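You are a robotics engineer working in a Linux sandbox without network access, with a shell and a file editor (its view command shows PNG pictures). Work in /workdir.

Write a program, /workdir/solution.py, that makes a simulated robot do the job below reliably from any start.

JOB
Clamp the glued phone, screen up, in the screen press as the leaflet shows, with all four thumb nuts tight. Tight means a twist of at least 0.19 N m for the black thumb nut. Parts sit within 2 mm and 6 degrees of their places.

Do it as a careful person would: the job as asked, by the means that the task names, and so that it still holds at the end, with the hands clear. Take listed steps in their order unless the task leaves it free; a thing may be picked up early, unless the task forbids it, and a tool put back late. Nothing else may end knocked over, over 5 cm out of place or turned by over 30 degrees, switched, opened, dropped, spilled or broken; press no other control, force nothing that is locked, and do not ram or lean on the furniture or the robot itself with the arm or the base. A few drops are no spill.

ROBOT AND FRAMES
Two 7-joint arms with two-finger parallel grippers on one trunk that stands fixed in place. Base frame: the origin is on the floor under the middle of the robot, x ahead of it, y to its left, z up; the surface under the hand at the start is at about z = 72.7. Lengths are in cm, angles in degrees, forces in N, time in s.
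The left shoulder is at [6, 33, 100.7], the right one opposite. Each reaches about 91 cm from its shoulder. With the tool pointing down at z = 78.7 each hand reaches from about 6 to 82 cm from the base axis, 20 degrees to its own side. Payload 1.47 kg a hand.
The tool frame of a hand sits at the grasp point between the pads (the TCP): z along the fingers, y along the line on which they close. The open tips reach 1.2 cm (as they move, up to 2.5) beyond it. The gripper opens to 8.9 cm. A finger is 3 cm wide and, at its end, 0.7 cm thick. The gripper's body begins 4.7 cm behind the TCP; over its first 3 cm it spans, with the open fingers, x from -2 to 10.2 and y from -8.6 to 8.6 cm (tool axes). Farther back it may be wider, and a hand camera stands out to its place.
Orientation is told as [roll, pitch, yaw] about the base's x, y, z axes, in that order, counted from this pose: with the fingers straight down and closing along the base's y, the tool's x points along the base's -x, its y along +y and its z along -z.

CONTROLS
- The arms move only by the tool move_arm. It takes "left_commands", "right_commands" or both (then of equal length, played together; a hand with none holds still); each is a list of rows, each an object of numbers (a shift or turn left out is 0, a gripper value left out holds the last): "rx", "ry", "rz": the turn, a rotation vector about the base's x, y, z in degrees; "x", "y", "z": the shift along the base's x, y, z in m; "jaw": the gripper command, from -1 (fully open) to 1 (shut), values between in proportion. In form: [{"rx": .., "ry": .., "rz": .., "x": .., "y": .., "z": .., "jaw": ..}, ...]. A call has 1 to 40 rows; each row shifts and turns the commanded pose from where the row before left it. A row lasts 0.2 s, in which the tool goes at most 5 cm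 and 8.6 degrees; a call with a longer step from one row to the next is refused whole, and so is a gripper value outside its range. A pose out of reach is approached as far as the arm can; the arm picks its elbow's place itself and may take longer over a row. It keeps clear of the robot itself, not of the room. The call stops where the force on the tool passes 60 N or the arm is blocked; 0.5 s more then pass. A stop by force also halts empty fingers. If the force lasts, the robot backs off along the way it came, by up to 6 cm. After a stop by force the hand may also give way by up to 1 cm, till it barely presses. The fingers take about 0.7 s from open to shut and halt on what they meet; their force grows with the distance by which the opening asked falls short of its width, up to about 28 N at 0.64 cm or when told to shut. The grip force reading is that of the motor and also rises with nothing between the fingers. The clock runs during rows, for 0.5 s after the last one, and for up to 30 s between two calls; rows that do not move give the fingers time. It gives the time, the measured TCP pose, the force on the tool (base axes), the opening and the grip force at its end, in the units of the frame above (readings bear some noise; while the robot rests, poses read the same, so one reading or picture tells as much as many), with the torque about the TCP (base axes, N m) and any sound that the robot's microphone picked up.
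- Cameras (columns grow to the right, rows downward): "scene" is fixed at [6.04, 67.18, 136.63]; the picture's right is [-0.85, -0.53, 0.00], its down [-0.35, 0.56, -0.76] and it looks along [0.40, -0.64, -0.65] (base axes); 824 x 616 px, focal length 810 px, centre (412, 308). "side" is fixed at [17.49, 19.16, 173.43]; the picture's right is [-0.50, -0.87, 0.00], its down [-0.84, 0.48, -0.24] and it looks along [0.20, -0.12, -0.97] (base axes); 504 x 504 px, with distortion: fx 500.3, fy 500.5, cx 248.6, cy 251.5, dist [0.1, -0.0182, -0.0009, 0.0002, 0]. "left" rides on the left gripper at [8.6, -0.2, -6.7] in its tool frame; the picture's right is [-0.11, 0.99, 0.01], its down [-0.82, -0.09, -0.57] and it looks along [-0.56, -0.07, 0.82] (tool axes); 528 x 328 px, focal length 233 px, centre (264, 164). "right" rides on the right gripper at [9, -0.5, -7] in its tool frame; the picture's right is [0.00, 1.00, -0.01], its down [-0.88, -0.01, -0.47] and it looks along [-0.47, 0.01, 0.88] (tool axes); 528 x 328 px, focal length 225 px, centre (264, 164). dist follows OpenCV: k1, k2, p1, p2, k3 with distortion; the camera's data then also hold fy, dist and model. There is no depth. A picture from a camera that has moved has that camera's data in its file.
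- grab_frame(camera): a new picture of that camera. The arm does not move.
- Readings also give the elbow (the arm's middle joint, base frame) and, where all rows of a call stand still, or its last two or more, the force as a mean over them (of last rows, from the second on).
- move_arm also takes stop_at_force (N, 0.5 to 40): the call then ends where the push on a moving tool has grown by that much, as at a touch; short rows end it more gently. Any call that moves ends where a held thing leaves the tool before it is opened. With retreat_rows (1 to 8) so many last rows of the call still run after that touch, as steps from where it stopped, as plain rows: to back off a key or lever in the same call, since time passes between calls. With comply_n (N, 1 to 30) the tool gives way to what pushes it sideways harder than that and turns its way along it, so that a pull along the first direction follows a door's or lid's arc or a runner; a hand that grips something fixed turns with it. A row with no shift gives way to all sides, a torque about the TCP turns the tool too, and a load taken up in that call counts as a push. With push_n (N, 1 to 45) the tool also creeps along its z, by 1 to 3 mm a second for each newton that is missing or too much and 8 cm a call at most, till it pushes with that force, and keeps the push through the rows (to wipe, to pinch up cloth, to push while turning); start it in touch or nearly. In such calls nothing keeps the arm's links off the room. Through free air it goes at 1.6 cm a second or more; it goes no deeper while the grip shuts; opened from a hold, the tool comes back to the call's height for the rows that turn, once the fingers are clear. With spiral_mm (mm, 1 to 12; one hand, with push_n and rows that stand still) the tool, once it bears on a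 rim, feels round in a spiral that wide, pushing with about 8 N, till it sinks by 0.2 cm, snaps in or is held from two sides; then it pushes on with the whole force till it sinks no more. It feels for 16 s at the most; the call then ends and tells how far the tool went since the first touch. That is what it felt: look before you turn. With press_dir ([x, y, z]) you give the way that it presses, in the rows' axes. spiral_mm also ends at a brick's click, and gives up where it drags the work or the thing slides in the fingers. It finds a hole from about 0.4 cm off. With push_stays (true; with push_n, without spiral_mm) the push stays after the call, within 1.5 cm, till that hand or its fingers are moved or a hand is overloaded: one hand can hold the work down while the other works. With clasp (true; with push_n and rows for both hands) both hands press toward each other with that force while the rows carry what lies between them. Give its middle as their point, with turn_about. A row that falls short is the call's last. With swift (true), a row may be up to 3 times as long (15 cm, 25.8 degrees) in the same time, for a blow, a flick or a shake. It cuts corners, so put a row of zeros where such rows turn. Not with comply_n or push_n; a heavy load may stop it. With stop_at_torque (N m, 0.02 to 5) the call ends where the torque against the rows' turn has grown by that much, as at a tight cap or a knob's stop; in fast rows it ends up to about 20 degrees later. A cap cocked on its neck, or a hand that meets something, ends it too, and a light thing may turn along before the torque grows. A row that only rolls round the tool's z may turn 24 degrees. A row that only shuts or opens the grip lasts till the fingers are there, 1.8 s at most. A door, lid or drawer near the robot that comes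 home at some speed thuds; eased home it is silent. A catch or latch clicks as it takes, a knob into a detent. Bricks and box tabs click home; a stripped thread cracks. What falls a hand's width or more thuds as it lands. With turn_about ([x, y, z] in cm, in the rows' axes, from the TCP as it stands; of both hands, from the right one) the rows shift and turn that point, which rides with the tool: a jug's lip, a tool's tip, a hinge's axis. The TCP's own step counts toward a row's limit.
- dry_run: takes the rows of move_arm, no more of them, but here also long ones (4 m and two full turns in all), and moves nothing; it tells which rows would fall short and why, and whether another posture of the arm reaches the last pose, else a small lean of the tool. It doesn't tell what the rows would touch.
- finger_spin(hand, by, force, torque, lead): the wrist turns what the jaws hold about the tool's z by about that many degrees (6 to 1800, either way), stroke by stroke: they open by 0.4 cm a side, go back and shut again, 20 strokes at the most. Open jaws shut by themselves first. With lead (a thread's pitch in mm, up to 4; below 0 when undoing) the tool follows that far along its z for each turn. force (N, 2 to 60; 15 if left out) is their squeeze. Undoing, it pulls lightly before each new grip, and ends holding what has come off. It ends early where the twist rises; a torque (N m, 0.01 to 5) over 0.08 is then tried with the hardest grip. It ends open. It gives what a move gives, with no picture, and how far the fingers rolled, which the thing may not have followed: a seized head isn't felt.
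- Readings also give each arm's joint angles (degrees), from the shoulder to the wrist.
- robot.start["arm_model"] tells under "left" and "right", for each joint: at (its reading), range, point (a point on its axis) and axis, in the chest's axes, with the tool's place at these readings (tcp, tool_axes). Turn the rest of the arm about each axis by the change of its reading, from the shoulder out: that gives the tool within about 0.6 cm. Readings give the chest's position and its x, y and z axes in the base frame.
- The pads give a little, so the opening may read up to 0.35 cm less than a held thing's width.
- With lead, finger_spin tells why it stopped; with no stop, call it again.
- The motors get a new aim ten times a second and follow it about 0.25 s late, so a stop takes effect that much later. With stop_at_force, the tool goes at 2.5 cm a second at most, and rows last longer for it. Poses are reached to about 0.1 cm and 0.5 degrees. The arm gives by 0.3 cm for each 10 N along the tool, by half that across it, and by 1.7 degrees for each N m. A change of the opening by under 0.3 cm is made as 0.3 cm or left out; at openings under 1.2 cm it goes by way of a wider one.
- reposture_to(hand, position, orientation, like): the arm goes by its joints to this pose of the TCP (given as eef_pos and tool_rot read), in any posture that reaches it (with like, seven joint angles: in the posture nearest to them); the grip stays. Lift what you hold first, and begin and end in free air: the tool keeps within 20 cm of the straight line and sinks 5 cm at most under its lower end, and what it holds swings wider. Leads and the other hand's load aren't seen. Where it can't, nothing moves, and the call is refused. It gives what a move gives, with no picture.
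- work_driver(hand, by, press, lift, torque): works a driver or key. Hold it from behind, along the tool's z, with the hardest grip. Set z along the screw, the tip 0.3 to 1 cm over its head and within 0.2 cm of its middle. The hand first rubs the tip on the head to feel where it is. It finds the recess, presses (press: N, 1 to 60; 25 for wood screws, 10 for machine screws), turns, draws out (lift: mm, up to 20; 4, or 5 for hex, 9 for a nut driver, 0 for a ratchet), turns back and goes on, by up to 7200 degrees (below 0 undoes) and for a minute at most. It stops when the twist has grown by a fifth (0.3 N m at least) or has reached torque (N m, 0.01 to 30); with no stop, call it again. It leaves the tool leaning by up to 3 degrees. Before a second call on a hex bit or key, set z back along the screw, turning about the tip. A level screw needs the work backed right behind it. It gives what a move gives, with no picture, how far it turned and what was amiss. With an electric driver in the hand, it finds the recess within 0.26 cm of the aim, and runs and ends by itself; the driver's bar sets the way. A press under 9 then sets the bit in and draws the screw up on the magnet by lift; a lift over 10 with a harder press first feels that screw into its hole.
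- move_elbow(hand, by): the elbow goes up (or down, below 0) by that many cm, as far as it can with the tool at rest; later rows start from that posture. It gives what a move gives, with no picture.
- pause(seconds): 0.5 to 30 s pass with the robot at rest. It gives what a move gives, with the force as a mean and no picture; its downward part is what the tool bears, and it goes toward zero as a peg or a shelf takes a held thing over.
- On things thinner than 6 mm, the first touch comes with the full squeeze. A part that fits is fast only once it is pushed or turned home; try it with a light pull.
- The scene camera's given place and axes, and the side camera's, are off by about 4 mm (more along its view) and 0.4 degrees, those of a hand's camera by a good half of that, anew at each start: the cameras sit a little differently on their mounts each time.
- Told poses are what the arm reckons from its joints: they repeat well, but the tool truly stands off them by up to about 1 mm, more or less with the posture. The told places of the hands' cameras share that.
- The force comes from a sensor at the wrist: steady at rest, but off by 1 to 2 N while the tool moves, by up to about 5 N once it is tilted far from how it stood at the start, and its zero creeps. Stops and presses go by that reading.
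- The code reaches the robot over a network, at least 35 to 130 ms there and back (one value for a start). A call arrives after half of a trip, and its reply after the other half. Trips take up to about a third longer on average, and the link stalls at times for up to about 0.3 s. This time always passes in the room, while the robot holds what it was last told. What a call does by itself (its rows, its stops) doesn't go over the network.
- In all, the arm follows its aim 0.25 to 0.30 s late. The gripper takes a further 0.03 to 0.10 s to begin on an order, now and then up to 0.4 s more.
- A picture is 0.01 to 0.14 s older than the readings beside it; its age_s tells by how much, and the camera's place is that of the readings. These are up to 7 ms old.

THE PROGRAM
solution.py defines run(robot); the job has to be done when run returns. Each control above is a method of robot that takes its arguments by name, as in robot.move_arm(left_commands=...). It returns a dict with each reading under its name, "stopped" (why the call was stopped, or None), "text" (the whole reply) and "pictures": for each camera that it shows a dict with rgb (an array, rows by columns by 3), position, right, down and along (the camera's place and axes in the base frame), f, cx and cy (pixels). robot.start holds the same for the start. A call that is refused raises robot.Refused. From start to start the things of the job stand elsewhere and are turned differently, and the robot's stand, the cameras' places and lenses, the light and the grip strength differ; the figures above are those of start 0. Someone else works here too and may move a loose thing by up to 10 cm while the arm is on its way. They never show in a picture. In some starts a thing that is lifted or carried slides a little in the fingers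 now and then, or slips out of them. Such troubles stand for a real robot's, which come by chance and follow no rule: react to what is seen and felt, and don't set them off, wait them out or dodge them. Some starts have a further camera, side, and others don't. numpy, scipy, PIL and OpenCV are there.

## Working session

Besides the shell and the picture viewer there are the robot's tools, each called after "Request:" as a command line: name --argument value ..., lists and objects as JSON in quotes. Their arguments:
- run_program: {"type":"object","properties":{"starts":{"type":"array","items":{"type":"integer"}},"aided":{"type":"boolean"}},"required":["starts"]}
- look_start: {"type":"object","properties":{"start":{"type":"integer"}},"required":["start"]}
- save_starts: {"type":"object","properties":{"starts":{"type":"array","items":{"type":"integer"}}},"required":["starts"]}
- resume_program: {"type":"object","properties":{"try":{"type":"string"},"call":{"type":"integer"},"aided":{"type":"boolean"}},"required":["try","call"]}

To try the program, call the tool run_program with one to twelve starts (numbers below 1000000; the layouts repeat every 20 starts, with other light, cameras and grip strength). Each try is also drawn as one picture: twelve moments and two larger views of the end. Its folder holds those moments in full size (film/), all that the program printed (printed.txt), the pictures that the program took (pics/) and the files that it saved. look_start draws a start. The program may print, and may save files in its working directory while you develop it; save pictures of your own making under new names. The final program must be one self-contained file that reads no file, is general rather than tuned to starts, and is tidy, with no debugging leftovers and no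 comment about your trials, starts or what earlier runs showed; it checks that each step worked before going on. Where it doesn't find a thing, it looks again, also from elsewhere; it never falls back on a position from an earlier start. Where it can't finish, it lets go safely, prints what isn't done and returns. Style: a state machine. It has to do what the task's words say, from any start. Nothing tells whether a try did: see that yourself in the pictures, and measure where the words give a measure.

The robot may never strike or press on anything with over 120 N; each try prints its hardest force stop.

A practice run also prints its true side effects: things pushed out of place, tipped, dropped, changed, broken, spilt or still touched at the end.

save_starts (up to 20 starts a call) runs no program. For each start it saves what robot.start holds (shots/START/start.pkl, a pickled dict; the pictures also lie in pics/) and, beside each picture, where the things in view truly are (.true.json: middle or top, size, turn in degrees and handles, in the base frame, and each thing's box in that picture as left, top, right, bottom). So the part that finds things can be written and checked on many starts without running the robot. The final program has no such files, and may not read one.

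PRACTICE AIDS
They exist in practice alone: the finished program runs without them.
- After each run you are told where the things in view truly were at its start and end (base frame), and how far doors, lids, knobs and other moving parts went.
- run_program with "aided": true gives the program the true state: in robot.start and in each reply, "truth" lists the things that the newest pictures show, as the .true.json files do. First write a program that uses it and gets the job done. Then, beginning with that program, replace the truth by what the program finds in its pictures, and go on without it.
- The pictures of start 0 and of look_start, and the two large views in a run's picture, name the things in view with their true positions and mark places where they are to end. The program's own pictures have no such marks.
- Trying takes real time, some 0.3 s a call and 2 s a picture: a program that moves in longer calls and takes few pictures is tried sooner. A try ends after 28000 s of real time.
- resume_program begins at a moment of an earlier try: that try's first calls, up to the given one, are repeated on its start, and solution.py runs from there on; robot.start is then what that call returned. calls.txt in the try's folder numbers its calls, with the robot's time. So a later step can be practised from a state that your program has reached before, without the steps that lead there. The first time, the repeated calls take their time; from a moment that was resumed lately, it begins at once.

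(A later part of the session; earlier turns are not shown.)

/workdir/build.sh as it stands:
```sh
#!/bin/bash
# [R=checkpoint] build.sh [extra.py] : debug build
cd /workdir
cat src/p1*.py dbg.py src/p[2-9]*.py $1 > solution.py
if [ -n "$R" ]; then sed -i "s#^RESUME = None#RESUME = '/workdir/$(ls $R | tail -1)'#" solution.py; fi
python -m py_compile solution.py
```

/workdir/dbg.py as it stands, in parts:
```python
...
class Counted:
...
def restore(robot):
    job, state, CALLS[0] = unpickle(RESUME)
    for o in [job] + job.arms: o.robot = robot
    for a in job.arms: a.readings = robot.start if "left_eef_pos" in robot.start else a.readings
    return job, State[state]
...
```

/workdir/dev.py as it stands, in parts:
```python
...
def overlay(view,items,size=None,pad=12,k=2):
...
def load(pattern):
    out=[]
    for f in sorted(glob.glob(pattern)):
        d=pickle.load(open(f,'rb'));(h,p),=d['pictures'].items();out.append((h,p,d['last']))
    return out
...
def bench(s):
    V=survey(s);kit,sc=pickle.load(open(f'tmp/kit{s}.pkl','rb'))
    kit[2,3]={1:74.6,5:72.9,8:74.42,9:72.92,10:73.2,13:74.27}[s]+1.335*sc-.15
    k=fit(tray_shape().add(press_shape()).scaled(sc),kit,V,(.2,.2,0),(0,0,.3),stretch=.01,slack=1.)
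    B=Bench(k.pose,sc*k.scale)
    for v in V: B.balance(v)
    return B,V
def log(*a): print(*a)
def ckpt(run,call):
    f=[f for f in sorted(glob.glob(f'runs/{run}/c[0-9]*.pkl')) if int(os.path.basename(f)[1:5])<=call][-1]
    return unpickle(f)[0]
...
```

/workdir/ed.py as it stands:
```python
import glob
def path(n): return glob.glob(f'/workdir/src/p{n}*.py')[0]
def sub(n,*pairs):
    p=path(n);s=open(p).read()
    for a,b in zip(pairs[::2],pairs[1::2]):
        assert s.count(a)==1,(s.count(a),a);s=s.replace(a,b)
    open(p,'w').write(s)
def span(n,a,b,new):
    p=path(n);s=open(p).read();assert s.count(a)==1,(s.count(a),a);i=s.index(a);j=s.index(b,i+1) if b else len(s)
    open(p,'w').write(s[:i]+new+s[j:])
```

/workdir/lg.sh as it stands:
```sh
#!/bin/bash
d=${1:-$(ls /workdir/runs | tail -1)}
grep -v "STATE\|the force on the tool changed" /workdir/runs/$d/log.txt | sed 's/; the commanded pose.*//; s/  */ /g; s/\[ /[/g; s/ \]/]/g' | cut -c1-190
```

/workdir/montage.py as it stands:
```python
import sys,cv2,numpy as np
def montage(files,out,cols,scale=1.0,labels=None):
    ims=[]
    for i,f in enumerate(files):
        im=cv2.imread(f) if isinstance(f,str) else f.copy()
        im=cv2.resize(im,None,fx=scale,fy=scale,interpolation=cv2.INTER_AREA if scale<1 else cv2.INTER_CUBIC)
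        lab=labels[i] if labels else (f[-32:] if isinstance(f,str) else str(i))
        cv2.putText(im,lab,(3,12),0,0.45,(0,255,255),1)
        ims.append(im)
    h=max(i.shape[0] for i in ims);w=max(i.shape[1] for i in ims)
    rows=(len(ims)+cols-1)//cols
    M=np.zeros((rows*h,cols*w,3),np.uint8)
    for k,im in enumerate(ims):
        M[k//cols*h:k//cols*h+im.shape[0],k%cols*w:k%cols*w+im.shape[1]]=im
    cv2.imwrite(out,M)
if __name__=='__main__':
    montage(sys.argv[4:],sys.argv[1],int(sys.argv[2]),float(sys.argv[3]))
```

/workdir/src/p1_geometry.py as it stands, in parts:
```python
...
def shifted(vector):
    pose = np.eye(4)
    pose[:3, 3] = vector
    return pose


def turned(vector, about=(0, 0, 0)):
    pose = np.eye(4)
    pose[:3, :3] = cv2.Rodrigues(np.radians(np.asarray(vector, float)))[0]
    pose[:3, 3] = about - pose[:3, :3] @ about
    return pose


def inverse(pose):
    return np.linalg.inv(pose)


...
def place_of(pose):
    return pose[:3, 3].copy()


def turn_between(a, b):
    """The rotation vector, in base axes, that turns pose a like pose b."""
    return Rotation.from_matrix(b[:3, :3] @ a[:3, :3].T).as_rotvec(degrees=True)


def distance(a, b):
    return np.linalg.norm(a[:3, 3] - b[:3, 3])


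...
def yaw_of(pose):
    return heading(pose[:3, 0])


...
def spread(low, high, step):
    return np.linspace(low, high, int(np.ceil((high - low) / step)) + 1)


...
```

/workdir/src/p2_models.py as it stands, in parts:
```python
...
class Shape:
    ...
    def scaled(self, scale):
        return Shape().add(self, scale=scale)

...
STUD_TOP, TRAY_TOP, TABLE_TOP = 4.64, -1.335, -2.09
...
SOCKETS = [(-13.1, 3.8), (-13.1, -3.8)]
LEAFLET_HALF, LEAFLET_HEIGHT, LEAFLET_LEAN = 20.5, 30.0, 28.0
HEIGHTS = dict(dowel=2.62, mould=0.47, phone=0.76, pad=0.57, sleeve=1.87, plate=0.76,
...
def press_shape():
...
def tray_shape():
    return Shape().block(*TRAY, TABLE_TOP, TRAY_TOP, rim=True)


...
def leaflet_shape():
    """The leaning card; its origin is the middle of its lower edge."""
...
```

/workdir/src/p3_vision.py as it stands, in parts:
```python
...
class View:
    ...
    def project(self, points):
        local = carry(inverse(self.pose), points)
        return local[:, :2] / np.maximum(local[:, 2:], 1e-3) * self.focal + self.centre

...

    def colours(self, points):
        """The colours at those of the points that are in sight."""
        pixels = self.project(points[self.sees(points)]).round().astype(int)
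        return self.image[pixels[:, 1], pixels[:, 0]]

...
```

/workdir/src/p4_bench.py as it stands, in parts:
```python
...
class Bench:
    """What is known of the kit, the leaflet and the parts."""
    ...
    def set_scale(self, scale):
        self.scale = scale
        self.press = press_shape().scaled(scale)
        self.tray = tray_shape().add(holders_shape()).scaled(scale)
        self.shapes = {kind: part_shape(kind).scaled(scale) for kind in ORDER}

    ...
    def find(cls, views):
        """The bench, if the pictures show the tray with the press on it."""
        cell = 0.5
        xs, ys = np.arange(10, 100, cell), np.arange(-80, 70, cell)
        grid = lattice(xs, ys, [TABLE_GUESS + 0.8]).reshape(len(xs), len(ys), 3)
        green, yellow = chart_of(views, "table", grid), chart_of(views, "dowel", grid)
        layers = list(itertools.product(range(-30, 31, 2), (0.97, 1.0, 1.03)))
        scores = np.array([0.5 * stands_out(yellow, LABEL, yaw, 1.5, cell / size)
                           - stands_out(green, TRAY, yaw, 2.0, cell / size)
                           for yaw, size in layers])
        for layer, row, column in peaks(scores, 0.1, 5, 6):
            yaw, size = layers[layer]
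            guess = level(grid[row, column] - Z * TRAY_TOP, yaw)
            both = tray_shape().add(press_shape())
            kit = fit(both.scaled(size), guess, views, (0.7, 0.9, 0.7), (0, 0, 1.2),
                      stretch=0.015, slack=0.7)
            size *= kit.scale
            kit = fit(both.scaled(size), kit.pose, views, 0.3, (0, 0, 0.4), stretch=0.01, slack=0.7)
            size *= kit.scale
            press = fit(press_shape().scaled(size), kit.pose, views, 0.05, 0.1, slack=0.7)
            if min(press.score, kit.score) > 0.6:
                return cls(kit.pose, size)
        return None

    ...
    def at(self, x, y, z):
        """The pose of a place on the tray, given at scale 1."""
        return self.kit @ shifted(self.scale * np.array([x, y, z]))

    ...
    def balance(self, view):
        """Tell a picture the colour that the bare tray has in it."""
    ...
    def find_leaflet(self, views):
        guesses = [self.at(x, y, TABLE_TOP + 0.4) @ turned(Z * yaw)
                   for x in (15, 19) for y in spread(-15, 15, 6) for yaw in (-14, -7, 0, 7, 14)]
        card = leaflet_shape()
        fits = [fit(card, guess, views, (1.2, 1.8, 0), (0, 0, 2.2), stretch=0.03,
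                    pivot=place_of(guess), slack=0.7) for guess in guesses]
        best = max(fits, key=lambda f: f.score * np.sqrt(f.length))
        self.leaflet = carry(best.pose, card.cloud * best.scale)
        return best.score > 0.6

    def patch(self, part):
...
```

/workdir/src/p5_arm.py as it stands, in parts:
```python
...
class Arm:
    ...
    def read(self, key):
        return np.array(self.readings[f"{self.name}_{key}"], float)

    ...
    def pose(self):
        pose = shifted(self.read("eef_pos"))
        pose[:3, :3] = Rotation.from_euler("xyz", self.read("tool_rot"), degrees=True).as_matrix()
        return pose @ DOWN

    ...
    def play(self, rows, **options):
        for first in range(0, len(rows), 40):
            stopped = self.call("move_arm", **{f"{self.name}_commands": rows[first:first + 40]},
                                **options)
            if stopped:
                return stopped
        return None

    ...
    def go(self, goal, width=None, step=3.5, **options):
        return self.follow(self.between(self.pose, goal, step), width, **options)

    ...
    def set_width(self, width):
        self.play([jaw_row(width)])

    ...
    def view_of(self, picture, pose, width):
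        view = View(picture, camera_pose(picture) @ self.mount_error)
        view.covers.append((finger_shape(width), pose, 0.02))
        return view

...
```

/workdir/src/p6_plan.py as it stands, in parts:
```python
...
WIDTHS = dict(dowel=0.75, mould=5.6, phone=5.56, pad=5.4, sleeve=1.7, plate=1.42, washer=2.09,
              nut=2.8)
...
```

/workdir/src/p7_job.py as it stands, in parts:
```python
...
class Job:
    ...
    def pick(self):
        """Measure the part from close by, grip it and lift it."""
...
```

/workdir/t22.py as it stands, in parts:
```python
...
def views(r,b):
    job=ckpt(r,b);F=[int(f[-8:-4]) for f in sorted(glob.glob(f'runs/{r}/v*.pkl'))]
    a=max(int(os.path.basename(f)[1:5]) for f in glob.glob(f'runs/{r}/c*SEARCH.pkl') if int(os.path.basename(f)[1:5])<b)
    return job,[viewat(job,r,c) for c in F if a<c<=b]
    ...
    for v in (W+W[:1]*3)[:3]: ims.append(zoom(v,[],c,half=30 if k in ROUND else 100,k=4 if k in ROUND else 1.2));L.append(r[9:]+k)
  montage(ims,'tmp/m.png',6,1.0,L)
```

```bash
cd /workdir && ./lg.sh 034_start10 | awk '/^\[4[2-9]|^\[50/' | cut -c1-170; for s in 1 4 5 8 10 12 13 14 16 19; do echo -n "$s: "; ./lg.sh 034_start$s | awk '/MOVE/{k=$3} /\] spiral/{printf k" "} /\] ledge/{printf "("k") "}'; echo; done
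```

```text
[50] again [0.09 -0.08 0.] -0.182 0.859 0
[50] stock mould [64.12 2.33 74.14] t2 q0.71
[50] stock phone [65.27 10.5 74.23] t0 q0.97
[50] stock pad [61.92 20.09 74.14] t0 q0.98
[50] stock nut [60.95 -24.66 73.81] t0 q0.99 [45.2 -32.24 73.06] t0 q0.94 [44.66 -22.24 73.06] t0 q0.91 [46.17 -42.07 73.06] t0 q0.85
[50] stock plate [66.24 -41.74 73.47] t0 q0.75
[50] stock sleeve [76.05 11.85 73.19] t90 q0.92 [43.89 -4.32 73.27] t0 q0.92 [46.28 19.68 74.01] t0 q0.90 [43.84 11.34 73.27] t0 q0.74
[50] stock washer [55.67 -20.52 74.05] t0 q0.78 [55.97 -26.39 74.05] t0 q0.76 [56.73 -38.28 74.05] t0 q0.76 [56.35 -32.35 74.05] t0 q0.70
[50] stock dowel [44.41 -16.59 73.64] t0 q0.80 [51.1 -46.83 73.64] t0 q0.76
[425] entry [-0.01 -0.02 1.94] [0.04 -0.07 -0.16] depth 2.727 [0.6 0.4 -1.4] 821.9
[426] sunk [-0. 0.05 0.03] [-0.06 0.13 -0.16] depth 2.727 [-1.9 -1. 5.6] 825.7
[431] press [-0.02 0. 0.] [-0.16 0.27 0.03] 0.877 879
[431] check plate [0.1 0.04 0.] [0.28 0.14 -0.06] 0.857 832.2
[432] MOVE washer right 2.046 relays 0 [56. -26.4 74.05] yaw/lean [229. 0. 182. 0.] seat 2
[434] seen [-0.01 0.13 0.] 0.0 [0.95 0.68] [0. 0. 0.] 0.869
[436] seen [0. 0.03 0.] 0.0 [0.96 0.63] [0.01 0.02 0.] 0.781
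[438] down [0.04 -0.01 0.04]
[439] grip 0.022 21.9 [3.6 3.4 0.]
[442] held [-0.02 0.03 -0.01] [-0.05 0.02 -0.01] 0.5 [-0.49 -0.01 0.13] [-0.09 -2.48 0.03] 0.921
[442] SLID
[442] press [-0.04 -0.07 0.] [-0.15 0.15 0.04] 0.847 787
[445] held [-0.01 -0.02 -0.01] [-0.02 0.04 0.03] 0.894 [-0. -0.02 -0.01] [-0.06 0.44 0.08] 0.897
[445] press [-0.01 -0.01 0.] [-0.1 0.21 -0.08] 0.871 673
[454] entry [0.02 0.06 1.66] [0.01 0.09 0.] depth 1.939 [0.1 0.2 3.9] 868.3
[455] sunk [0.08 0.08 1.66] [0.02 -0.01 0.] depth 1.939 [0. 0.1 5.] 871.9
[456] SETBACK the washer did not go down 
[459] held [-0.01 0.01 -0.02] [-0.11 -0.09 -0.02] 0.932 [0.04 0.02 -0.07] [-0.17 -0.13 -0.06] 0.93
[459] press [0. -0.02 0.] [-0.17 0.24 0.05] 0.886 792
[462] held [-0. 0.01 -0.01] [-0.07 -0.04 -0.02] 0.913 [0.03 0.01 -0.05] [-0.09 0.1 -0.05] 0.918
[462] press [0. -0.02 0.] [-0.07 0.14 -0.] 0.846 665
[471] entry [0.04 0.04 1.65] [-0.28 -0.12 -0.] depth 1.939 [0.1 0.2 3.4] 892.1
[472] sunk [0.07 0.03 1.65] [-0.18 -0.12 0.] depth 1.939 [-0.7 0.7 6.] 895.8
[473] SETBACK the washer did not go down 
[477] put down [0.08 0.03 -0.17]
[496] again [-0.15 -0.03 0.] -0.29 0.706 0
[496] stock nut [60.95 -24.74 73.81] t0 q0.99 [44.67 -22.27 73.06] t0 q0.92 [45.16 -32.25 73.06] t0 q0.89 [46.17 -42.09 73.06] t0 q0.82
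[496] stock washer [56.32 -32.39 74.05] t0 q0.75 [56.71 -38.33 74.05] t0 q0.69 [55.64 -20.6 74.05] t0 q0.68 [55.86 -26.56 74.05] t0 q0.64
[498] MOVE washer right 2.211 relays 0 [56.32 -32.39 74.05] yaw/lean [229. 0. 182. 0.] seat 2
[500] seen [0. 0.12 0.] 0.0 [0.96 0.71] [0. 0. 0.] 0.92
[502] seen [0. 0.03 0.] 0.0 [0.94 0.69] [0. 0.02 0.] 0.875
[504] down [-0.01 -0.01 -0.03]
[505] grip 0.022 27.5 [0.7 0.4 0.4]
[508] held [0.02 0.02 0.05] [0.01 0.07 0.] 0.894 [1.79 0.05 0.45] [-0.11 -4.21 0.48] 0.458
[508] press [0.01 0.02 0.] [-0.2 0.18 -0.01] 0.861 804
1: dowel sleeve sleeve (plate) washer washer washer washer nut nut nut 
4: dowel washer washer 
5: (sleeve) washer nut nut 
8: dowel (sleeve) nut nut 
10: dowel dowel (sleeve) nut nut 
12: phone 
13: sleeve nut nut 
14: dowel dowel washer nut 
16: dowel phone sleeve (sleeve) (sleeve) (sleeve) nut nut 
19: (sleeve) (plate) nut 
```

```bash
cd /workdir && python - <<'E'
from dev import *
j=ckpt('034_start4',521);print(j.arm.readings['text'][:600])
E
cat > x_wash.py <<'E'


def run(robot):
    robot = Counted(robot)
    job, state = restore(robot)
    def grip(kind):
        arm = job.arm; T = arm.pose; w = WIDTHS[kind] * job.bench.scale
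        def test(n, P):
            arm.go(P, step=0.4)
            arm.set_width(w - 0.8); a = arm.width - w; g = arm.read("grip_force"); f = arm.read("force")
            arm.play([{}] * 5)
            log(n, place_of(inverse(T) @ arm.pose), round(a, 3), round(arm.width - w, 3), g, f)
            arm.set_width(w + 0.9)
        for dz in (-0.45, -0.3, -0.2, -0.1, 0, 0.1, 0.2, 0.3):
            test(f"dz {dz}", shifted(Z * dz) @ T)
        for dz in (0, -0.35):
            for a in (7, 14, 21, 28, 35):
                test(f"yaw {a} dz {dz}", shifted(Z * dz) @ T @ turned(Z * a))
            for dx in (-0.8, -0.4, -0.2, 0.2, 0.4, 0.8):
                test(f"dx {dx} dz {dz}", shifted(Z * dz) @ T @ shifted(X * dx))
        raise SystemExit
    job.grip = grip
    try: job.pick()
    except SystemExit: pass
E
R='runs/034_start4/c0436*' ./build.sh x_wash.py; ls runs/034_start4/c043*
```

```text
t: 928.7
left_eef_pos: [38.05, 44.01, 106.09]
left_tool_rot: [0.0, 0.3, -179.9]
left_force: [0.4, 0.3, 0.2]
left_mean force: [0.58, 0.25, 0.42]
left_ft_torque: [-0.03, 0.06, 0.01]
left_width: 8.84
left_grip_force: 0.1
left_joint angles: [18.0, -32.2, -28.0, 127.2, -14.6, 81.9, -4.1]
left_elbow: [-4.38, 38.88, 128.0]
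right_eef_pos: [60.17, -10.78, 76.86]
right_tool_rot: [0.2, 9.7, -97.6]
right_force: [1.1, 0.0, 2.5]
right_mean force: [0.77, -0.02, 1.66]
right_ft_torque: [-0.06, 0.05, -0.02]
right_width: 1.36
right_grip_force: 0.0
right_joint angles: [-3.3, 37.7, 25.8, 105.2, -11.4, 36.2, -56.4]
runs/034_start4/c0432_CHECK.pkl
runs/034_start4/c0435_CHOOSE.pkl
runs/034_start4/c0436_PICK.pkl
```

Request:
resume_program --try "034_start4" --call 436

```text
start 4: the program ran to its end; ended at 952 s after 126 calls; force stops 0; side effects: the hand isn't clear of sp washer1; picture: runs/035_start4/film.png
truly, at the start (base frame, cm): brass dowel middle [49.6, 29.7, 74.4], turned -69.0 degrees; brass dowel middle [67.5, -29.1, 74.4], turned -76.0 degrees; blue mould middle [64.9, 12.8, 74.2], turned -87.0 degrees; glued phone middle [67.1, 21.8, 74.2], turned 110.0 degrees; foam pad middle [63.6, 31.3, 74.1], turned -83.0 degrees; clear pressure plate middle [72.5, -16.4, 75.3], turned 16.0 degrees; red stop sleeve middle [77.2, 12.2, 74.0], turned -143.0 degrees; white washer middle [60.1, -10.9, 74.0], turned 76.0 degrees; red stop sleeve middle [50.3, 1.0, 74.0], turned -168.0 degrees; white washer middle [60.8, -17.1, 74.0], turned -86.0 degrees; red stop sleeve middle [47.5, 5.0, 73.2], turned -125.0 degrees; white washer middle [61.6, -23.1, 74.0], turned -80.0 degrees; red stop sleeve middle [47.7, 12.9, 74.0], turned -60.0 degrees; white washer middle [62.4, -29.2, 74.0], turned 88.0 degrees; black thumb nut middle [51.1, -4.0, 73.8], turned 83.0 degrees; black thumb nut middle [54.4, -33.4, 73.8], turned 86.0 degrees
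truly, at the end (base frame, cm): brass dowel middle [73.6, 1.6, 74.9], turned -36.0 degrees; brass dowel middle [59.5, -0.4, 74.9], turned -9.0 degrees; blue mould middle [66.6, 0.7, 74.8], turned -82.0 degrees; glued phone middle [66.6, 0.7, 75.3], turned -83.0 degrees; foam pad middle [66.5, 0.6, 76.0], turned -82.0 degrees; clear pressure plate middle [66.6, 0.6, 77.8], turned 98.0 degrees; red stop sleeve middle [71.7, 6.1, 75.4], turned 164.0 degrees; white washer middle [60.1, -10.9, 74.0], turned 76.0 degrees; red stop sleeve middle [61.6, -4.8, 75.4], turned 148.0 degrees; white washer middle [60.8, -17.1, 74.0], turned -86.0 degrees; red stop sleeve middle [72.9, -3.3, 75.4], turned -110.0 degrees; white washer middle [61.5, -23.0, 74.0], turned -75.0 degrees; red stop sleeve middle [60.3, 4.6, 75.4], turned -120.0 degrees; white washer middle [62.4, -29.2, 74.0], turned 88.0 degrees; black thumb nut middle [51.1, -3.9, 73.8], turned 82.0 degrees; black thumb nut middle [54.4, -33.4, 73.8], turned 86.0 degrees
```

```bash
cd /workdir && ./lg.sh
```

```text
[438] seen [0.05 0.03 0.] 0.0 [0.89 0.72] [0. -0. 0.] 0.79
[440] seen [0.01 0.01 0.] 0.0 [0.94 0.6] [0.01 0.01 0.] 0.74
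[442] down [-0.09 0.06 -0.05]
[445] dz -0.45 [-0.02 0.02 0.42] -0.093 -0.093 19.7 [0.1 0.2 0.1]
[449] dz -0.3 [-0.02 0.01 0.32] -0.093 -0.093 21.9 [0.1 0. -0.1]
[453] dz -0.2 [0.04 -0.02 0.23] -0.123 -0.123 19.4 [0.1 -0.1 0.2]
[457] dz -0.1 [0.01 -0. 0.1] -0.123 -0.123 19.9 [0.3 -0.1 0.]
[461] dz 0 [-0. -0.03 0.01] -0.123 -0.123 19.5 [0.3 0.1 0.1]
[465] dz 0.1 [0.08 -0.1 -0.33] -0.773 -0.773 0.4 [-1.1 1.4 3.2]
[469] dz 0.2 [-0.02 -0.06 -0.34] -0.743 -0.743 0.1 [-0.5 1.1 2.3]
[473] dz 0.3 [-0.01 0.02 -0.35] -0.853 -0.853 0.1 [0.2 0.2 0.]
[477] yaw 7 dz 0 [-0.03 0. 0.03] -0.063 -0.063 22.3 [0.4 0. -0.1]
[481] yaw 14 dz 0 [-0.04 -0. -0.05] -0.013 -0.013 21.9 [0.2 0.2 0.]
[485] yaw 21 dz 0 [-0.02 -0.01 0.04] 0.027 0.027 27.5 [0.3 0. 0.1]
[489] yaw 28 dz 0 [-0.04 0.02 -0.02] 0.027 0.027 27.5 [0.3 0.1 -0.4]
[493] yaw 35 dz 0 [-0.03 -0.02 -0.02] -0.013 -0.013 21.8 [0.5 -0.4 -0.1]
[497] dx -0.8 dz 0 [-0.77 0.03 -0.02] -0.123 -0.123 18.9 [0.2 0.3 -0.1]
[501] dx -0.4 dz 0 [-0.45 -0. -0.01] -0.123 -0.123 18.9 [0.1 0.1 0.]
[505] dx -0.2 dz 0 [-0.22 -0.01 0.01] -0.123 -0.123 19.2 [0.2 0.3 -0.3]
[509] dx 0.2 dz 0 [0.24 0.05 -0.01] -0.123 -0.123 18.9 [0.4 0.2 -0.2]
[513] dx 0.4 dz 0 [0.42 -0.04 0.09] -0.093 -0.093 22.4 [0.3 -0.1 0.]
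[517] dx 0.8 dz 0 [0.79 -0.02 -0.04] -0.093 -0.093 21.5 [0. -0.1 0.2]
[521] yaw 7 dz -0.35 [0.02 -0.02 0.33] -0.013 -0.013 21.5 [0.1 0. 0.1]
[525] yaw 14 dz -0.35 [0.01 0.01 0.35] -0.013 -0.013 22.0 [0.5 -0.2 0.1]
[529] yaw 21 dz -0.35 [0. 0. 0.36] 0.027 0.027 27.6 [0.4 0. -0.1]
[533] yaw 28 dz -0.35 [0.03 -0. 0.35] 0.027 0.027 19.9 [0.3 -0.1 0.]
[537] yaw 35 dz -0.35 [0.01 0.01 0.36] -0.013 -0.013 21.8 [0.2 0.3 0.1]
[541] dx -0.8 dz -0.35 [-0.85 0.01 0.36] -0.123 -0.123 16.8 [-0.2 0.2 0.]
[545] dx -0.4 dz -0.35 [-0.42 0.02 0.33] -0.123 -0.123 19.7 [0.2 0.1 -0.3]
[549] dx -0.2 dz -0.35 [-0.15 -0.03 0.29] -0.123 -0.123 19.2 [-0.1 0.9 2.3]
[553] dx 0.2 dz -0.35 [0.18 -0. 0.28] -0.123 -0.123 19.0 [0. 0.1 -0.2]
[557] dx 0.4 dz -0.35 [0.43 0.03 0.38] -0.123 -0.123 16.5 [-0.1 -0.3 0.5]
[561] dx 0.8 dz -0.35 [0.79 -0.06 0.28] -0.123 -0.123 19.5 [0.4 0. -0.2]
```

```bash
cd /workdir && cat > t23.py <<'E'
import sys,re,glob
for d in sorted(glob.glob(f'runs/{sys.argv[1]}_*')):
    out=[];k=a=None;z=None;g=''
    for l in open(d+'/log.txt'):
        w=l.replace('[',' ').replace(']',' ').split()
        if len(w)<3: continue
        if w[1]=='touch' and not g: g=w[2][0]
        if w[1]=='MOVE':
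            if z: out.append(f'{k[:2]}{a[0].upper()}{z}')
            k,a,z=w[2],w[3],None;sp=''
        if w[1] in('entry','sunk','ledge','spiral') and k not in('dowel','pad'):
            if w[1]=='spiral': sp=f'({w[2]},{w[3]})'
            z=w[4]+sp
    print(d[9:],g,' '.join(out))
E
python t23.py 034; python t23.py 032
```

```text
start1 r moL-0.12 phL0.05 slL0.03 slR-0.(0.04,0.04) slR0.02(0.03,-0.02) slL0.04 plR0.03 waR0.08(0.01,-0.12) waR0.09(-0.28,-0.25) waR0.05(-0.05,0.03) waR0.04(0.04,-0.01) nuR0.77(-0.01,0.13) nuR0.8(-0.04,-0.04) nuR0.83(0.03,-0.24)
start10 r moR0.02 phL0.05 slL0.05 slR0.05 slL0.03 slR0.06 plR0.03 waR1.65 waR0.01 waR0.06 waR0.02 waR0.02 nuR0.62 nuR0.63(0.,0.24) nuR0.63
start12 l moR-0.11 phL-0.04(0.13,-0.01) slL0.02 slL0.02 slR0.05 slL0.07 plR0.06 waR-0.08 waR-0.02 waR-0.02 waR-0.03 nuR0.8 nuR0.73 nuR0.84
start13 l moR-0.03 phL0.09 slL0.06 slL0.03 slL0.03 slR0.12(0.02,-0.27) plR-0.02 waR0.04 waR-0. waR-0. waR0.04 nuR0.98 nuR0.75(-0.45,-0.53) nuR0.89(0.08,0.22)
start14 l moL0.01 phL0.07 slL0.04 slL0. slR0.05 slL0.04 plR0.03 waR0.01(0.01,0.04) waR-0.02 waR-0.01 waL0.01 nuR0.75 nuR0.76 nuR0.81
start16 l moL0.02 phL0.09(0.15,0.18) slL0.03(-0.91,-0.17) slL0. slL0.01 slL0. plR0.03 waR0.06 waR0.09 waR0.02 waR0.03 nuR0.83 nuR0.79 nuR0.83(0.12,0.22)
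start19 r moR-0.16 phR0.07 slL-0.01 slR0.04 slR0.02 slL0.07 plR0.01 waR0. waR-0.03 waR-0.01 waR0. nuR0.69 nuR0.64 nuR0.61(-0.07,-0.03)
start4 l moL-0.09 phL0.08 slL0.02 slL0.04 slL0.05 slL0.04 plR-0.02 waR0.01 waR0.01(0.23,0.27)
start5 r moR-0.04 phR0.08 slR0.03 slR-0.22 slR0.03 slR0.03 plR0.1 waR-0.02 waR-0. waR-0.01 waR-0.07(-0.08,0.13) nuR0.82 nuR0.8(0.1,0.17) nuR0.79
start7 l 
start8 r moR-0.02 phR0.06 slL0.05 slR-0. slR0.02 slR0.17 plR0.05 waR0.03 waR0.05 waR0.02 waR0.06 nuR0.8 nuR0.81(-0.16,-0.16) nuR0.83
start9 l moL-0.05 phL0.07 slL0.05 slL0.03 slL0.07
start1 r moL-0.03
start13 l moL0.79(-0.06,-0.11) moR-0.11(-0.07,-0.04) phL0.09
start17 l moL0.05(0.02,-0.08) phL0.1 slL-0.01 slL-0.02 slL0.03 slL-0.01 plR0.15 waR0.07 waR0.07 waR0.08 waR0.07 nuR0.85 nuR0.85 nuR0.89
start2 l moL0.04 phL0.07 slR0.04
start3 l moL-0.09 phL0.08 slL0.04 slL0.01 slR-0.02 slL0.02(0.11,-0.28)
start6 l moR-0.02(0.17,0.) phL0.03 slL0. slR0.02 slL0.03 slR-0.22 plR0.03 waR0.13 waR-0.01 waR0.05 waR0.1 nuR0.85(-0.06,0.1) nuR0.85 nuR0.84
start8 r 
start9 l moL-0.13 phL0.06
```

```bash
cd /workdir && cat > t24.py <<'E'
from dev import *
import sys
r=sys.argv[1]
job=ckpt(r,22);F=[f for f in sorted(glob.glob(f'runs/{r}/v*.pkl')) if int(f[-8:-4])<=22];V=[]
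for f in F:
    (h,p,rd),=load(f);a=job.arms[h=='right'];a.readings=rd;V.append(a.view_of(p,a.pose,a.width))
f0=fit
def fit(*a,**k):
    o=f0(*a,**k)
    if len(a[0].solids): print(place_of(a[1]),round(yaw_of(a[1]),1),'->',place_of(o.pose),round(yaw_of(o.pose),1),round(o.scale,3),round(o.score,2),round(o.length))
    else: L.append(o)
    return o
L=[]
B=Bench.find(V);print(B)
if B:
    print(B.find_leaflet(V[1::4]))
    for o in sorted(L,key=lambda f:-f.score*np.sqrt(f.length))[:5]: print(place_of(o.pose),yaw_of(o.pose),o.score,o.length)
montage([v.image[...,::-1].astype(np.uint8) for v in V],'tmp/m.png',3,1.0)
E
python t24.py 034_start12; ./lg.sh 034_start12 | head -8; ./lg.sh 034_start14 | grep -B6 -A2 "^\[700" | cut -c1-200
```

```text
None
[13] mount left [-0.01 -0.16 0.24] [0.13 0.19 0.05] 0.947
[22] mount right [-0.23 0.09 -0.08] [0.04 0.04 0.09] 0.9
[22] SETBACK the press or its leaflet is not to be seen 
[35] mount left [0.04 -0.17 0.24] [0.1 -0.03 0.25] 0.97
[44] mount right [-0.22 0.08 -0.1] [0.03 -0.02 0.12] 0.896
[44] bench [60.26 -5.54 74.44] 11.044 0.964
[48] touch left [0.04 -0.09 0.29] -220.0 0.0
[54] bench [60.03 -5.89 74.73] 11.008 0.956 0.97
[696] press [0.15 -0.07 0.] [0.08 -0.15 0.12] 0.809 460
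[696] check nut [-0.05 -0.02 -0.44] [-0.35 -0.3 0.] 0.922 1314.5
[698] press [-0.22 -0.05 0.] [0.15 0.07 0.04] 0.663 441
[698] press [-0.23 -0.05 0.] [0.15 0.05 0.09] 0.668 440
[698] check nut [0.03 0.05 -0.15] [0.07 0.38 0.] 0.883 1316.3
[699] MOVE nut right 0.824 relays 0 [42.88 -30.81 74.19] yaw/lean [256. 0. 197. 0.] seat 2
[700] stop: stopped in row 13 (right hand): the arm was blocked
[700] short [45.94 -20.92 86.13] [42.88 -30.81 86.01] [0.06 0.7 -17.59] [-74.1 26.4 93.3 135.7 -35.1 50.9 -50.9]
[700] SETBACK stopped in row 13 (right hand): the arm was blocked
[719] again [0.17 0.07 0.] -0.291 0.712 0
[719] stock nut [47.53 4.68 74.31] t10 q0.83 [42.88 -30.82 74.19] t0 q0.83
```

View /workdir/tmp/m.png

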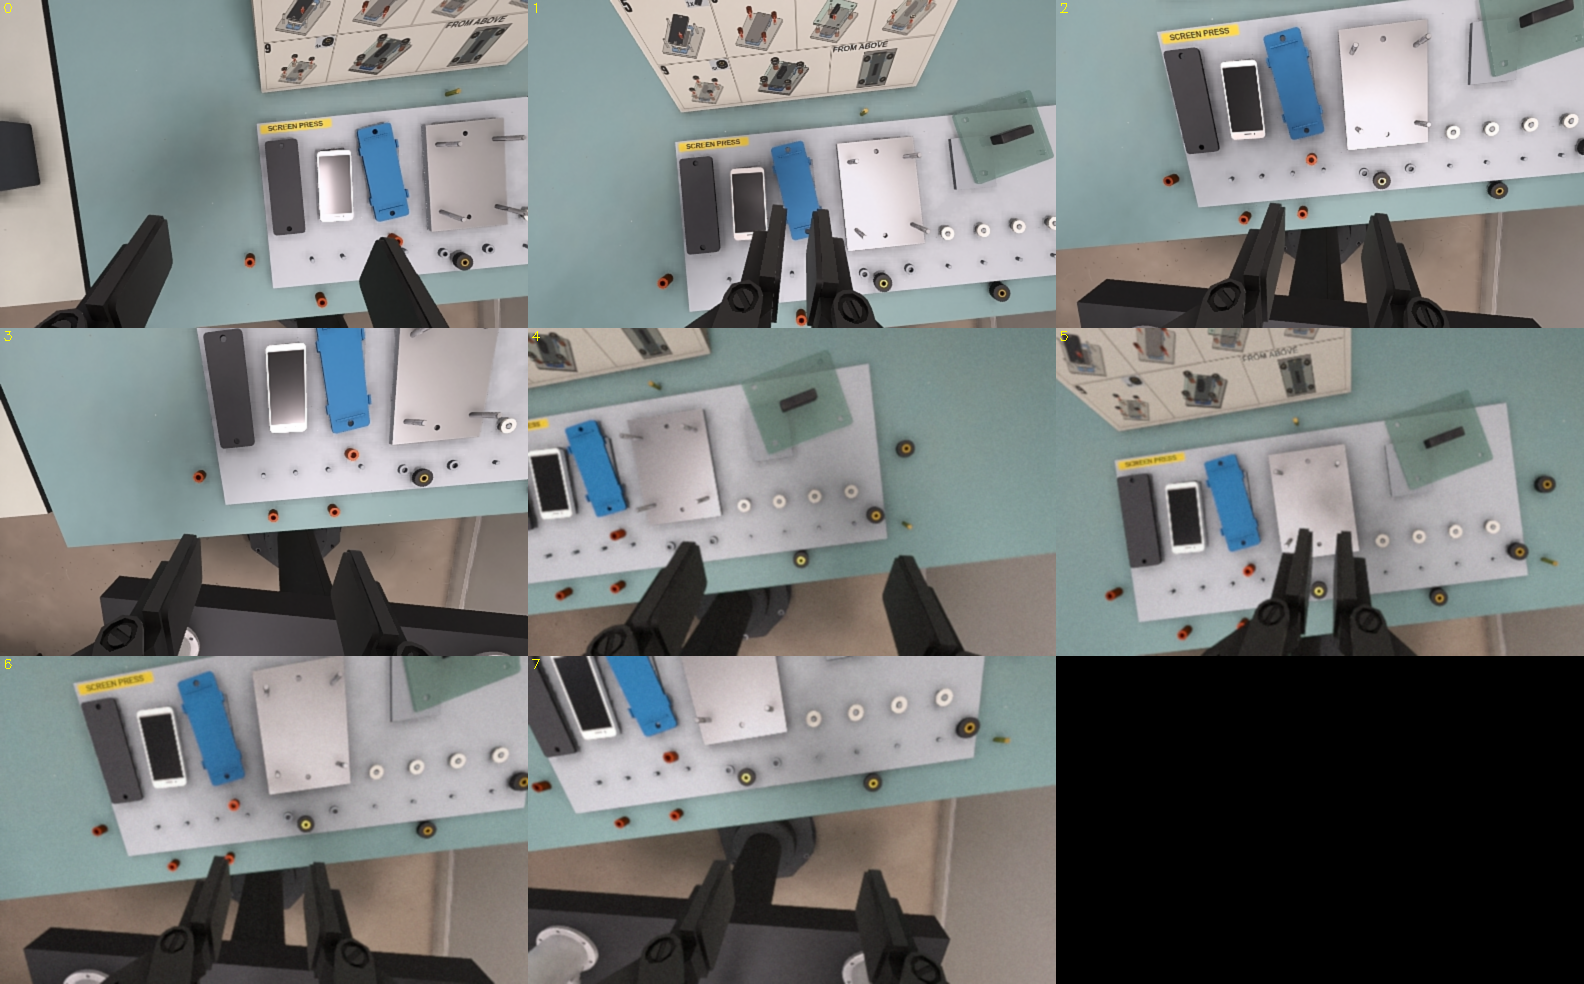

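```bash
cd /workdir && sed -i 's/^L=\[\]/L=[];import dev;dev.fit=fit/; /^montage/d' t24.py && for s in 12 1 4 5 7 8 9 10 13 14 16 19; do echo == $s; python t24.py 034_start$s | grep -v "Bench obj" | cut -c1-120 | awk '/True/{t=1} {if(t) n++; if(n<3) print}'; done
```

```text
== 12
[60.5  -6.5  74.83] 12.0 -> [60.43 -5.49 74.62] 11.2 0.989 0.59 9103
[60.43 -5.49 74.62] 11.2 -> [60.36 -5.49 74.58] 11.2 1.001 0.58 9111
[60.36 -5.49 74.58] 11.2 -> [60.19 -5.63 74.49] 11.2 1.0 0.77 4438
[25.   -5.5  74.83] 12.0 -> [24.96 -5.68 75.48] 11.2 1.012 0.5 4029
[24.96 -5.68 75.48] 11.2 -> [24.95 -5.67 75.48] 11.2 1.0 0.51 4016
[24.95 -5.67 75.48] 11.2 -> [24.95 -5.67 75.49] 11.2 1.0 0.15 1475
[25.5  -7.5  74.83] 12.0 -> [25.09 -8.14 74.59] 11.2 1.001 0.51 4029
[25.09 -8.14 74.59] 11.2 -> [25.06 -8.15 74.54] 11.2 1.0 0.51 4026
[25.06 -8.15 74.54] 11.2 -> [25.04 -8.16 74.56] 11.2 1.0 0.16 1476
[ 29.   -26.    74.83] 12.0 -> [ 28.49 -25.39  74.49] 11.3 0.999 0.46 4413
[ 28.49 -25.39  74.49] 11.3 -> [ 28.48 -25.39  74.49] 11.3 1.0 0.46 4412
[ 28.48 -25.39  74.49] 11.3 -> [ 28.46 -25.38  74.47] 11.2 1.0 0.23 2354
[ 30.5  -34.    74.83] 12.0 -> [ 30.3  -34.37  74.61] 11.3 1.002 0.4 4326
[ 30.3  -34.37  74.61] 11.3 -> [ 30.29 -34.38  74.59] 11.3 1.0 0.4 4320
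[ 30.29 -34.38  74.59] 11.3 -> [ 30.29 -34.37  74.59] 11.2 1.0 0.18 2408
[24.    0.   74.83] 12.0 -> [24.07 -0.73 74.91] 11.2 0.982 0.49 4168
[24.07 -0.73 74.91] 11.2 -> [24.12 -0.72 74.96] 11.2 0.998 0.49 4161
[24.12 -0.72 74.96] 11.2 -> [24.11 -0.74 75.  ] 11.2 1.0 0.17 1670
None
== 1
[70.5  -5.5  74.83] -4.0 -> [69.66 -5.72 75.84] -4.7 0.999 0.86 8156
[69.66 -5.72 75.84] -4.7 -> [69.65 -5.72 75.84] -4.7 1.0 0.85 8155
[69.65 -5.72 75.84] -4.7 -> [69.7  -5.68 75.68] -4.7 1.0 0.85 3624
True
[87.82 -6.68 74.1 ] -3.7269608062563107 1.0000000000000002 538.3514608075428
== 4
[67.    1.   74.83] 8.0 -> [66.63  0.66 74.47] 7.2 1.018 0.84 8002
[66.63  0.66 74.47] 7.2 -> [66.64  0.66 74.45] 7.2 1.0 0.84 7999
[66.64  0.66 74.45] 7.2 -> [66.62  0.64 74.36] 7.3 1.0 0.93 3660
True
[84.79  8.03 72.73] 7.319856100837557 0.9818036713479588 455.754902293118
== 5
[ 60.   -16.    74.83] -14.0 -> [ 60.65 -16.34  74.26] -13.1 0.999 0.82 8290
[ 60.65 -16.34  74.26] -13.1 -> [ 60.63 -16.34  74.26] -13.1 1.0 0.83 8287
[ 60.63 -16.34  74.26] -13.1 -> [ 60.56 -16.3   74.29] -13.1 1.0 0.89 3800
True
[ 79.58 -17.02  72.63] -1.9446495433205024 0.9992748489304133 645.5902534252609
== 7
[42.5   3.5  74.83] 2.0 -> [43.19  3.64 75.61] 2.4 0.979 0.73 8288
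[43.19  3.64 75.61] 2.4 -> [43.2   3.62 75.67] 2.4 0.998 0.74 8286
[43.2   3.62 75.67] 2.4 -> [42.98  3.69 75.58] 2.3 1.0 0.89 3042
True
[62.39  5.3  73.97] -1.914643340012446 0.6634104083293388 1061.088910908296
== 8
[ 50.5  -19.    74.83] -4.0 -> [ 50.74 -18.26  75.9 ] -5.0 0.96 0.77 9599
[ 50.74 -18.26  75.9 ] -5.0 -> [ 50.73 -18.3   75.87] -5.0 1.002 0.78 9623
[ 50.73 -18.3   75.87] -5.0 -> [ 50.62 -18.21  75.79] -5.0 1.0 0.86 4164
True
[ 70.75 -11.73  74.24] -17.58725164035443 0.8196630988418788 865.813899474742
== 9
[52.5  -3.   74.83] 10.0 -> [53.04 -2.78 74.07] 10.2 0.994 0.78 9810
[53.04 -2.78 74.07] 10.2 -> [53.04 -2.78 74.06] 10.2 1.0 0.77 9815
[53.04 -2.78 74.06] 10.2 -> [52.83 -2.79 73.97] 10.2 1.0 0.89 4154
True
[70.79 -1.31 72.43] 17.058379140618268 0.9379455284107394 977.2408613766012
== 10
[63.   -9.5  74.83] 4.0 -> [62.82 -9.76 74.09] 3.6 1.032 0.81 8247
[62.82 -9.76 74.09] 3.6 -> [62.86 -9.75 74.05] 3.6 1.001 0.81 8242
[62.86 -9.75 74.05] 3.6 -> [62.78 -9.76 73.81] 3.7 1.0 0.82 3778
True
[80.7  -6.98 72.36] 0.14982247374368934 0.9774283594292904 673.0976462009403
== 13
[50.5  -8.   74.83] -8.0 -> [51.19 -7.67 75.46] -7.7 0.988 0.77 9375
[51.19 -7.67 75.46] -7.7 -> [51.23 -7.65 75.5 ] -7.7 0.998 0.76 9391
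[51.23 -7.65 75.5 ] -7.7 -> [51.03 -7.67 75.4 ] -7.8 1.0 0.91 4362
True
[70.82 -4.98 73.79] -9.819197372762986 0.9542154284238137 915.033612073762
== 14
[64.5   0.5  74.83] -14.0 -> [64.45  0.26 75.5 ] -13.5 0.999 0.86 8719
[64.45  0.26 75.5 ] -13.5 -> [64.44  0.27 75.52] -13.5 1.0 0.86 8719
[64.44  0.27 75.52] -13.5 -> [64.4   0.36 75.48] -13.5 1.0 0.9 3483
True
[82.47  3.25 73.88] -22.36257192783937 0.9998595049372463 653.2609511432246
== 16
[47.5   2.   74.83] -2.0 -> [48.01  1.66 74.38] -1.7 1.005 0.77 9038
[48.01  1.66 74.38] -1.7 -> [48.01  1.67 74.39] -1.7 1.0 0.75 9038
[48.01  1.67 74.39] -1.7 -> [47.82  1.73 74.45] -1.7 1.0 0.84 3520
True
[65.72 10.77 72.74] -0.2241026287877646 0.7668100310058497 972.2422672803973
== 19
[ 68.5  -10.5   74.83] 8.0 -> [ 69.08 -10.82  73.96] 8.1 1.015 0.78 7840
[ 69.08 -10.82  73.96] 8.1 -> [ 69.11 -10.83  73.96] 8.1 1.002 0.77 7869
[ 69.11 -10.83  73.96] 8.1 -> [ 69.07 -10.86  73.79] 8.1 1.0 0.86 3646
True
[ 82.03 -16.94  72.29] 8.065627993606848 0.7937112823583923 665.4343282644246
```

```bash
cd /workdir && cat > t25.py <<'E'
from dev import *
import sys
ims=[]
for s in (7,16,19,8,12,9):
    r=f'034_start{s}'
    job=ckpt(r,60);B=job.bench;F=[f for f in sorted(glob.glob(f'runs/{r}/v*.pkl')) if int(f[-8:-4])<=22];V=[]
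    for f in F:
        (h,p,rd),=load(f);a=job.arms[h=='right'];a.readings=rd;V.append(a.view_of(p,a.pose,a.width))
    print(s,[k for k in p if k!='rgb'],p.get('dist'))
    views=V[1::4]
    guesses = [B.at(x, y, TABLE_TOP + 0.4) @ turned(Z * yaw) for x in (15, 19) for y in spread(-15, 15, 6) for yaw in (-14, -7, 0, 7, 14)]
    card = leaflet_shape()
    fits = [fit(card, g, views, (1.2, 1.8, 0), (0, 0, 2.2), stretch=0.03, pivot=place_of(g), slack=0.7) for g in guesses]
    b=max(fits,key=lambda f:f.score*np.sqrt(f.length))
    o=fit(card.scaled(b.scale),b.pose,views,0.3,(0,2,0.5),stretch=.01,axes=b.pose[:3,:3],pivot=place_of(b.pose),slack=1.5)
    print(b.score,b.scale,o.score,o.scale,turn_between(b.pose,o.pose),place_of(o.pose)-place_of(b.pose),'others',np.array(sorted([f.score for f in fits if distance(f.pose,b.pose)>3])[-4:]))
    ims.append(overlay(views[0],[(card.scaled(b.scale),b.pose),(tray_shape().scaled(B.scale),B.kit)],k=1))
montage(ims,'tmp/m.png',3,1.0)
E
python t25.py
```

```text
7 ['position', 'right', 'down', 'along', 'f', 'cx', 'cy', 'age_s'] None
0.7065875031704781 0.980443791571898 0.74698780557375 0.9903336653604872 [ 0.05  1.39 -1.09] [-0.26  0.19  1.64] others [0.66 0.66 0.66 0.68]
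16 ['position', 'right', 'down', 'along', 'f', 'cx', 'cy', 'age_s'] None
0.7568598978881749 1.0017092685071205 0.9215876740877638 1.0101206251077384 [0.01 1.77 0.04] [-0.65  0.24  0.39] others [0.64 0.65 0.65 0.65]
19 ['position', 'right', 'down', 'along', 'f', 'cx', 'cy', 'age_s'] None
0.783235478059042 1.0266309532829991 0.7813800924828768 1.0004663003018697 [-0.1   0.73 -0.  ] [-0.02 -0.01  0.01] others [0.8  0.8  0.85 0.96]
8 ['position', 'right', 'down', 'along', 'f', 'cx', 'cy', 'age_s'] None
0.8162220888299484 0.9525554013822405 0.8942427729497674 1.0037871324310805 [0.57 1.81 0.16] [-0.37  0.06  0.12] others [0.73 0.73 0.74 0.74]
12 ['position', 'right', 'down', 'along', 'f', 'cx', 'cy', 'age_s'] None
0.9349298643362838 0.9600959875484485 1.0000000000000002 1.0048222066245565 [-0.39  1.82 -0.  ] [-0.07 -0.01  0.15] others [0.7  0.71 0.72 0.74]
9 ['position', 'right', 'down', 'along', 'f', 'cx', 'cy', 'age_s'] None
0.8940941359658935 0.9559254929543775 0.9847143290316455 1.0031648826889314 [-0.47  1.52 -0.03] [-0.05 -0.02  0.2 ] others [0.7  0.7  0.7  0.71]
```

View /workdir/tmp/m.png

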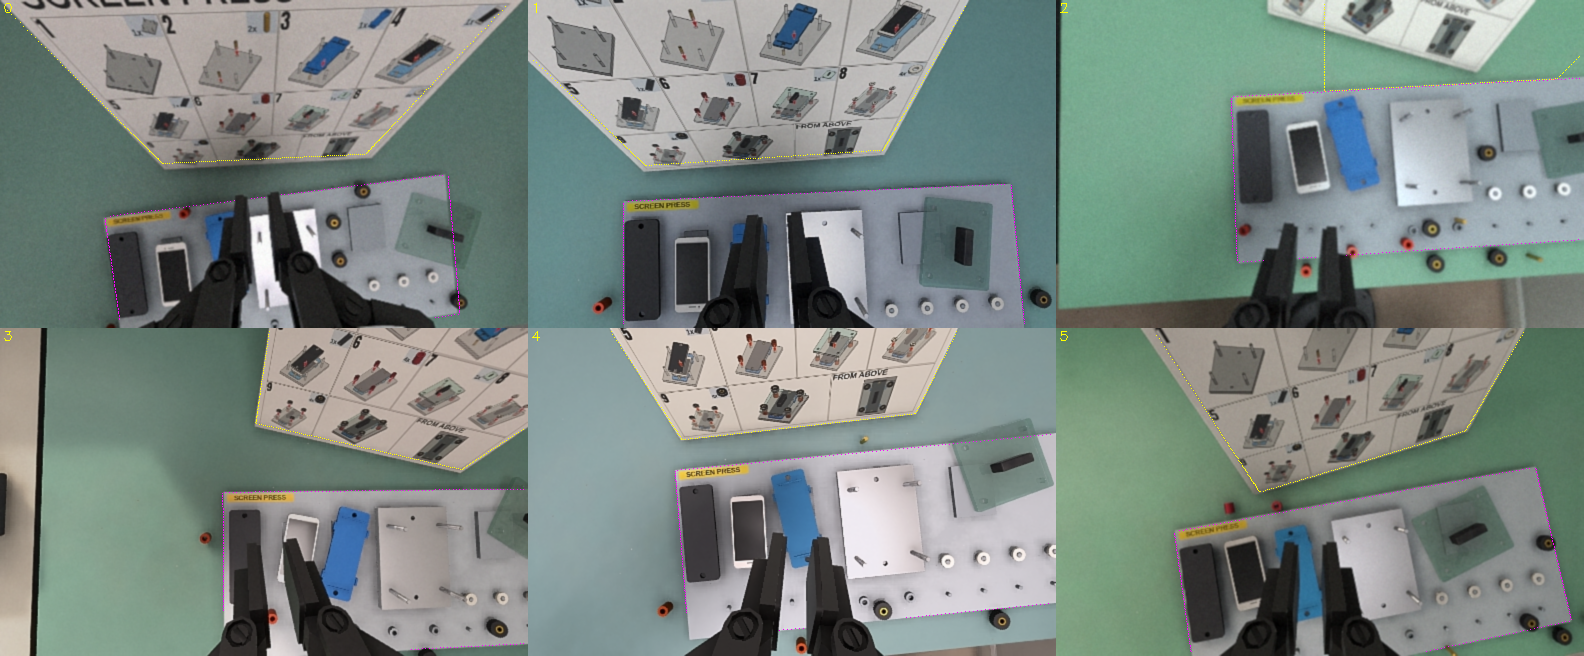

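```bash
cd /workdir && python - <<'E'
from ed import *
sub(2,"20.5, 30.0, 28.0","20.5, 30.0, 30.0")
sub(3,'''    def colours(self, points):''','''    def behind(self, covers):
        """The same view, with more things known to stand in its way."""
        view = copy.copy(self)
        view.covers = self.covers + covers
        return view

    def colours(self, points):''')
sub(4,'''            press = fit(press_shape().scaled(size), kit.pose, views, 0.05, 0.1, slack=0.7)
            if min(press.score, kit.score) > 0.6:
''','''            if fit(press_shape().scaled(size), kit.pose, views, 0.1, 0.1, slack=0.7).score > 0.5:
''','''        guesses = [self.at(x, y, TABLE_TOP + 0.4) @ turned(Z * yaw)
                   for x in (15, 19) for y in spread(-15, 15, 6) for yaw in (-14, -7, 0, 7, 14)]
        card = leaflet_shape()
        fits = [fit(card, guess, views, (1.2, 1.8, 0), (0, 0, 2.2), stretch=0.03,
''','''        guesses = [self.at(x, y, TABLE_TOP + 0.4) @ turned(Z * yaw)
                   for x in (16, 20) for y in spread(-15, 15, 6) for yaw in spread(-21, 21, 7)]
        card, views = leaflet_shape(), [view.behind([(self.tray, self.kit, 0.7)]) for view in views]
        fits = [fit(card, guess, views, (1.2, 1.8, 0), (0, 0, 2.2), "table", stretch=0.03,
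''',"        return best.score > 0.6\n","        log('leaflet', place_of(inverse(self.kit) @ best.pose), yaw_of(best.pose) - yaw_of(self.kit), best.score)  #DBG\n        return best.score > 0.6\n")
E
cat > t25.py <<'E'
from dev import *
import sys
ims=[]
for r in sorted(glob.glob('runs/034*')+glob.glob('runs/032_start[236]')+glob.glob('runs/032_start17')):
    r=r[5:]
    job=ckpt(r,60);B=job.bench;F=[f for f in sorted(glob.glob(f'runs/{r}/v*.pkl')) if int(f[-8:-4])<=22];V=[]
    for f in F:
        (h,p,rd),=load(f);a=job.arms[h=='right'];a.readings=rd;V.append(B.balance(a.view_of(p,a.pose,a.width)))
    t=time.time();print(r,end=' ');B.set_scale(B.scale);B.find_leaflet(V[1::4])
    im=V[1].image[...,::-1].astype(np.uint8).copy()
    for u in V[1].project(B.leaflet): cv2.circle(im,tuple(int(x) for x in u.clip(-99,999)),1,(0,0,255),-1)
    ims.append(im)
print(time.time()-t)
montage(ims,'tmp/m.png',4,.7)
E
python t25.py
```

```text
032_start17 leaflet [18.62  1.95 -1.74] -0.6442385119273784 0.9999999999999996
032_start2 leaflet [16.81  0.42 -1.67] 2.7512089375564943 0.995811760918683
032_start3 leaflet [14.91  1.67 -1.73] 0.3690365148692649 0.9999999999999997
032_start6 leaflet [15.74  4.11 -1.73] 1.155602845105971 1.0
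034_start1 leaflet [18.16  0.25 -1.73] 0.8488386672484522 1.0000000000000002
034_start10 leaflet [17.94  1.5  -1.66] -3.5762499377447647 0.9999297965303899
034_start12 leaflet [16.78 11.5  -1.62] 0.9339115585616504 0.9999999999999999
034_start13 leaflet [19.23  5.16 -1.71] -1.951865783960864 1.0000000000000002
034_start14 leaflet [16.9   6.99 -1.63] -8.836559773270858 1.0
034_start16 leaflet [17.36  9.48 -1.66] 1.6593115829419924 0.999473127837342
034_start19 leaflet [20.59  8.66 -1.66] -19.404343373447652 0.9758746658699589
034_start4 leaflet [18.91  5.3  -1.72] 0.37824467237383796 0.9715286881066796
034_start5 leaflet [18.99  3.48 -1.65] 11.30172032202065 0.9996358353858563
034_start7 leaflet [18.6   1.28 -1.7 ] -3.528350970880584 0.9973614369177185
034_start8 leaflet [19.07  8.32 -1.64] -12.638140024352786 0.9999999999999999
034_start9 leaflet [17.82 -1.54 -1.63] 6.841018745082607 1.0000000000000004
5.154093980789185
```

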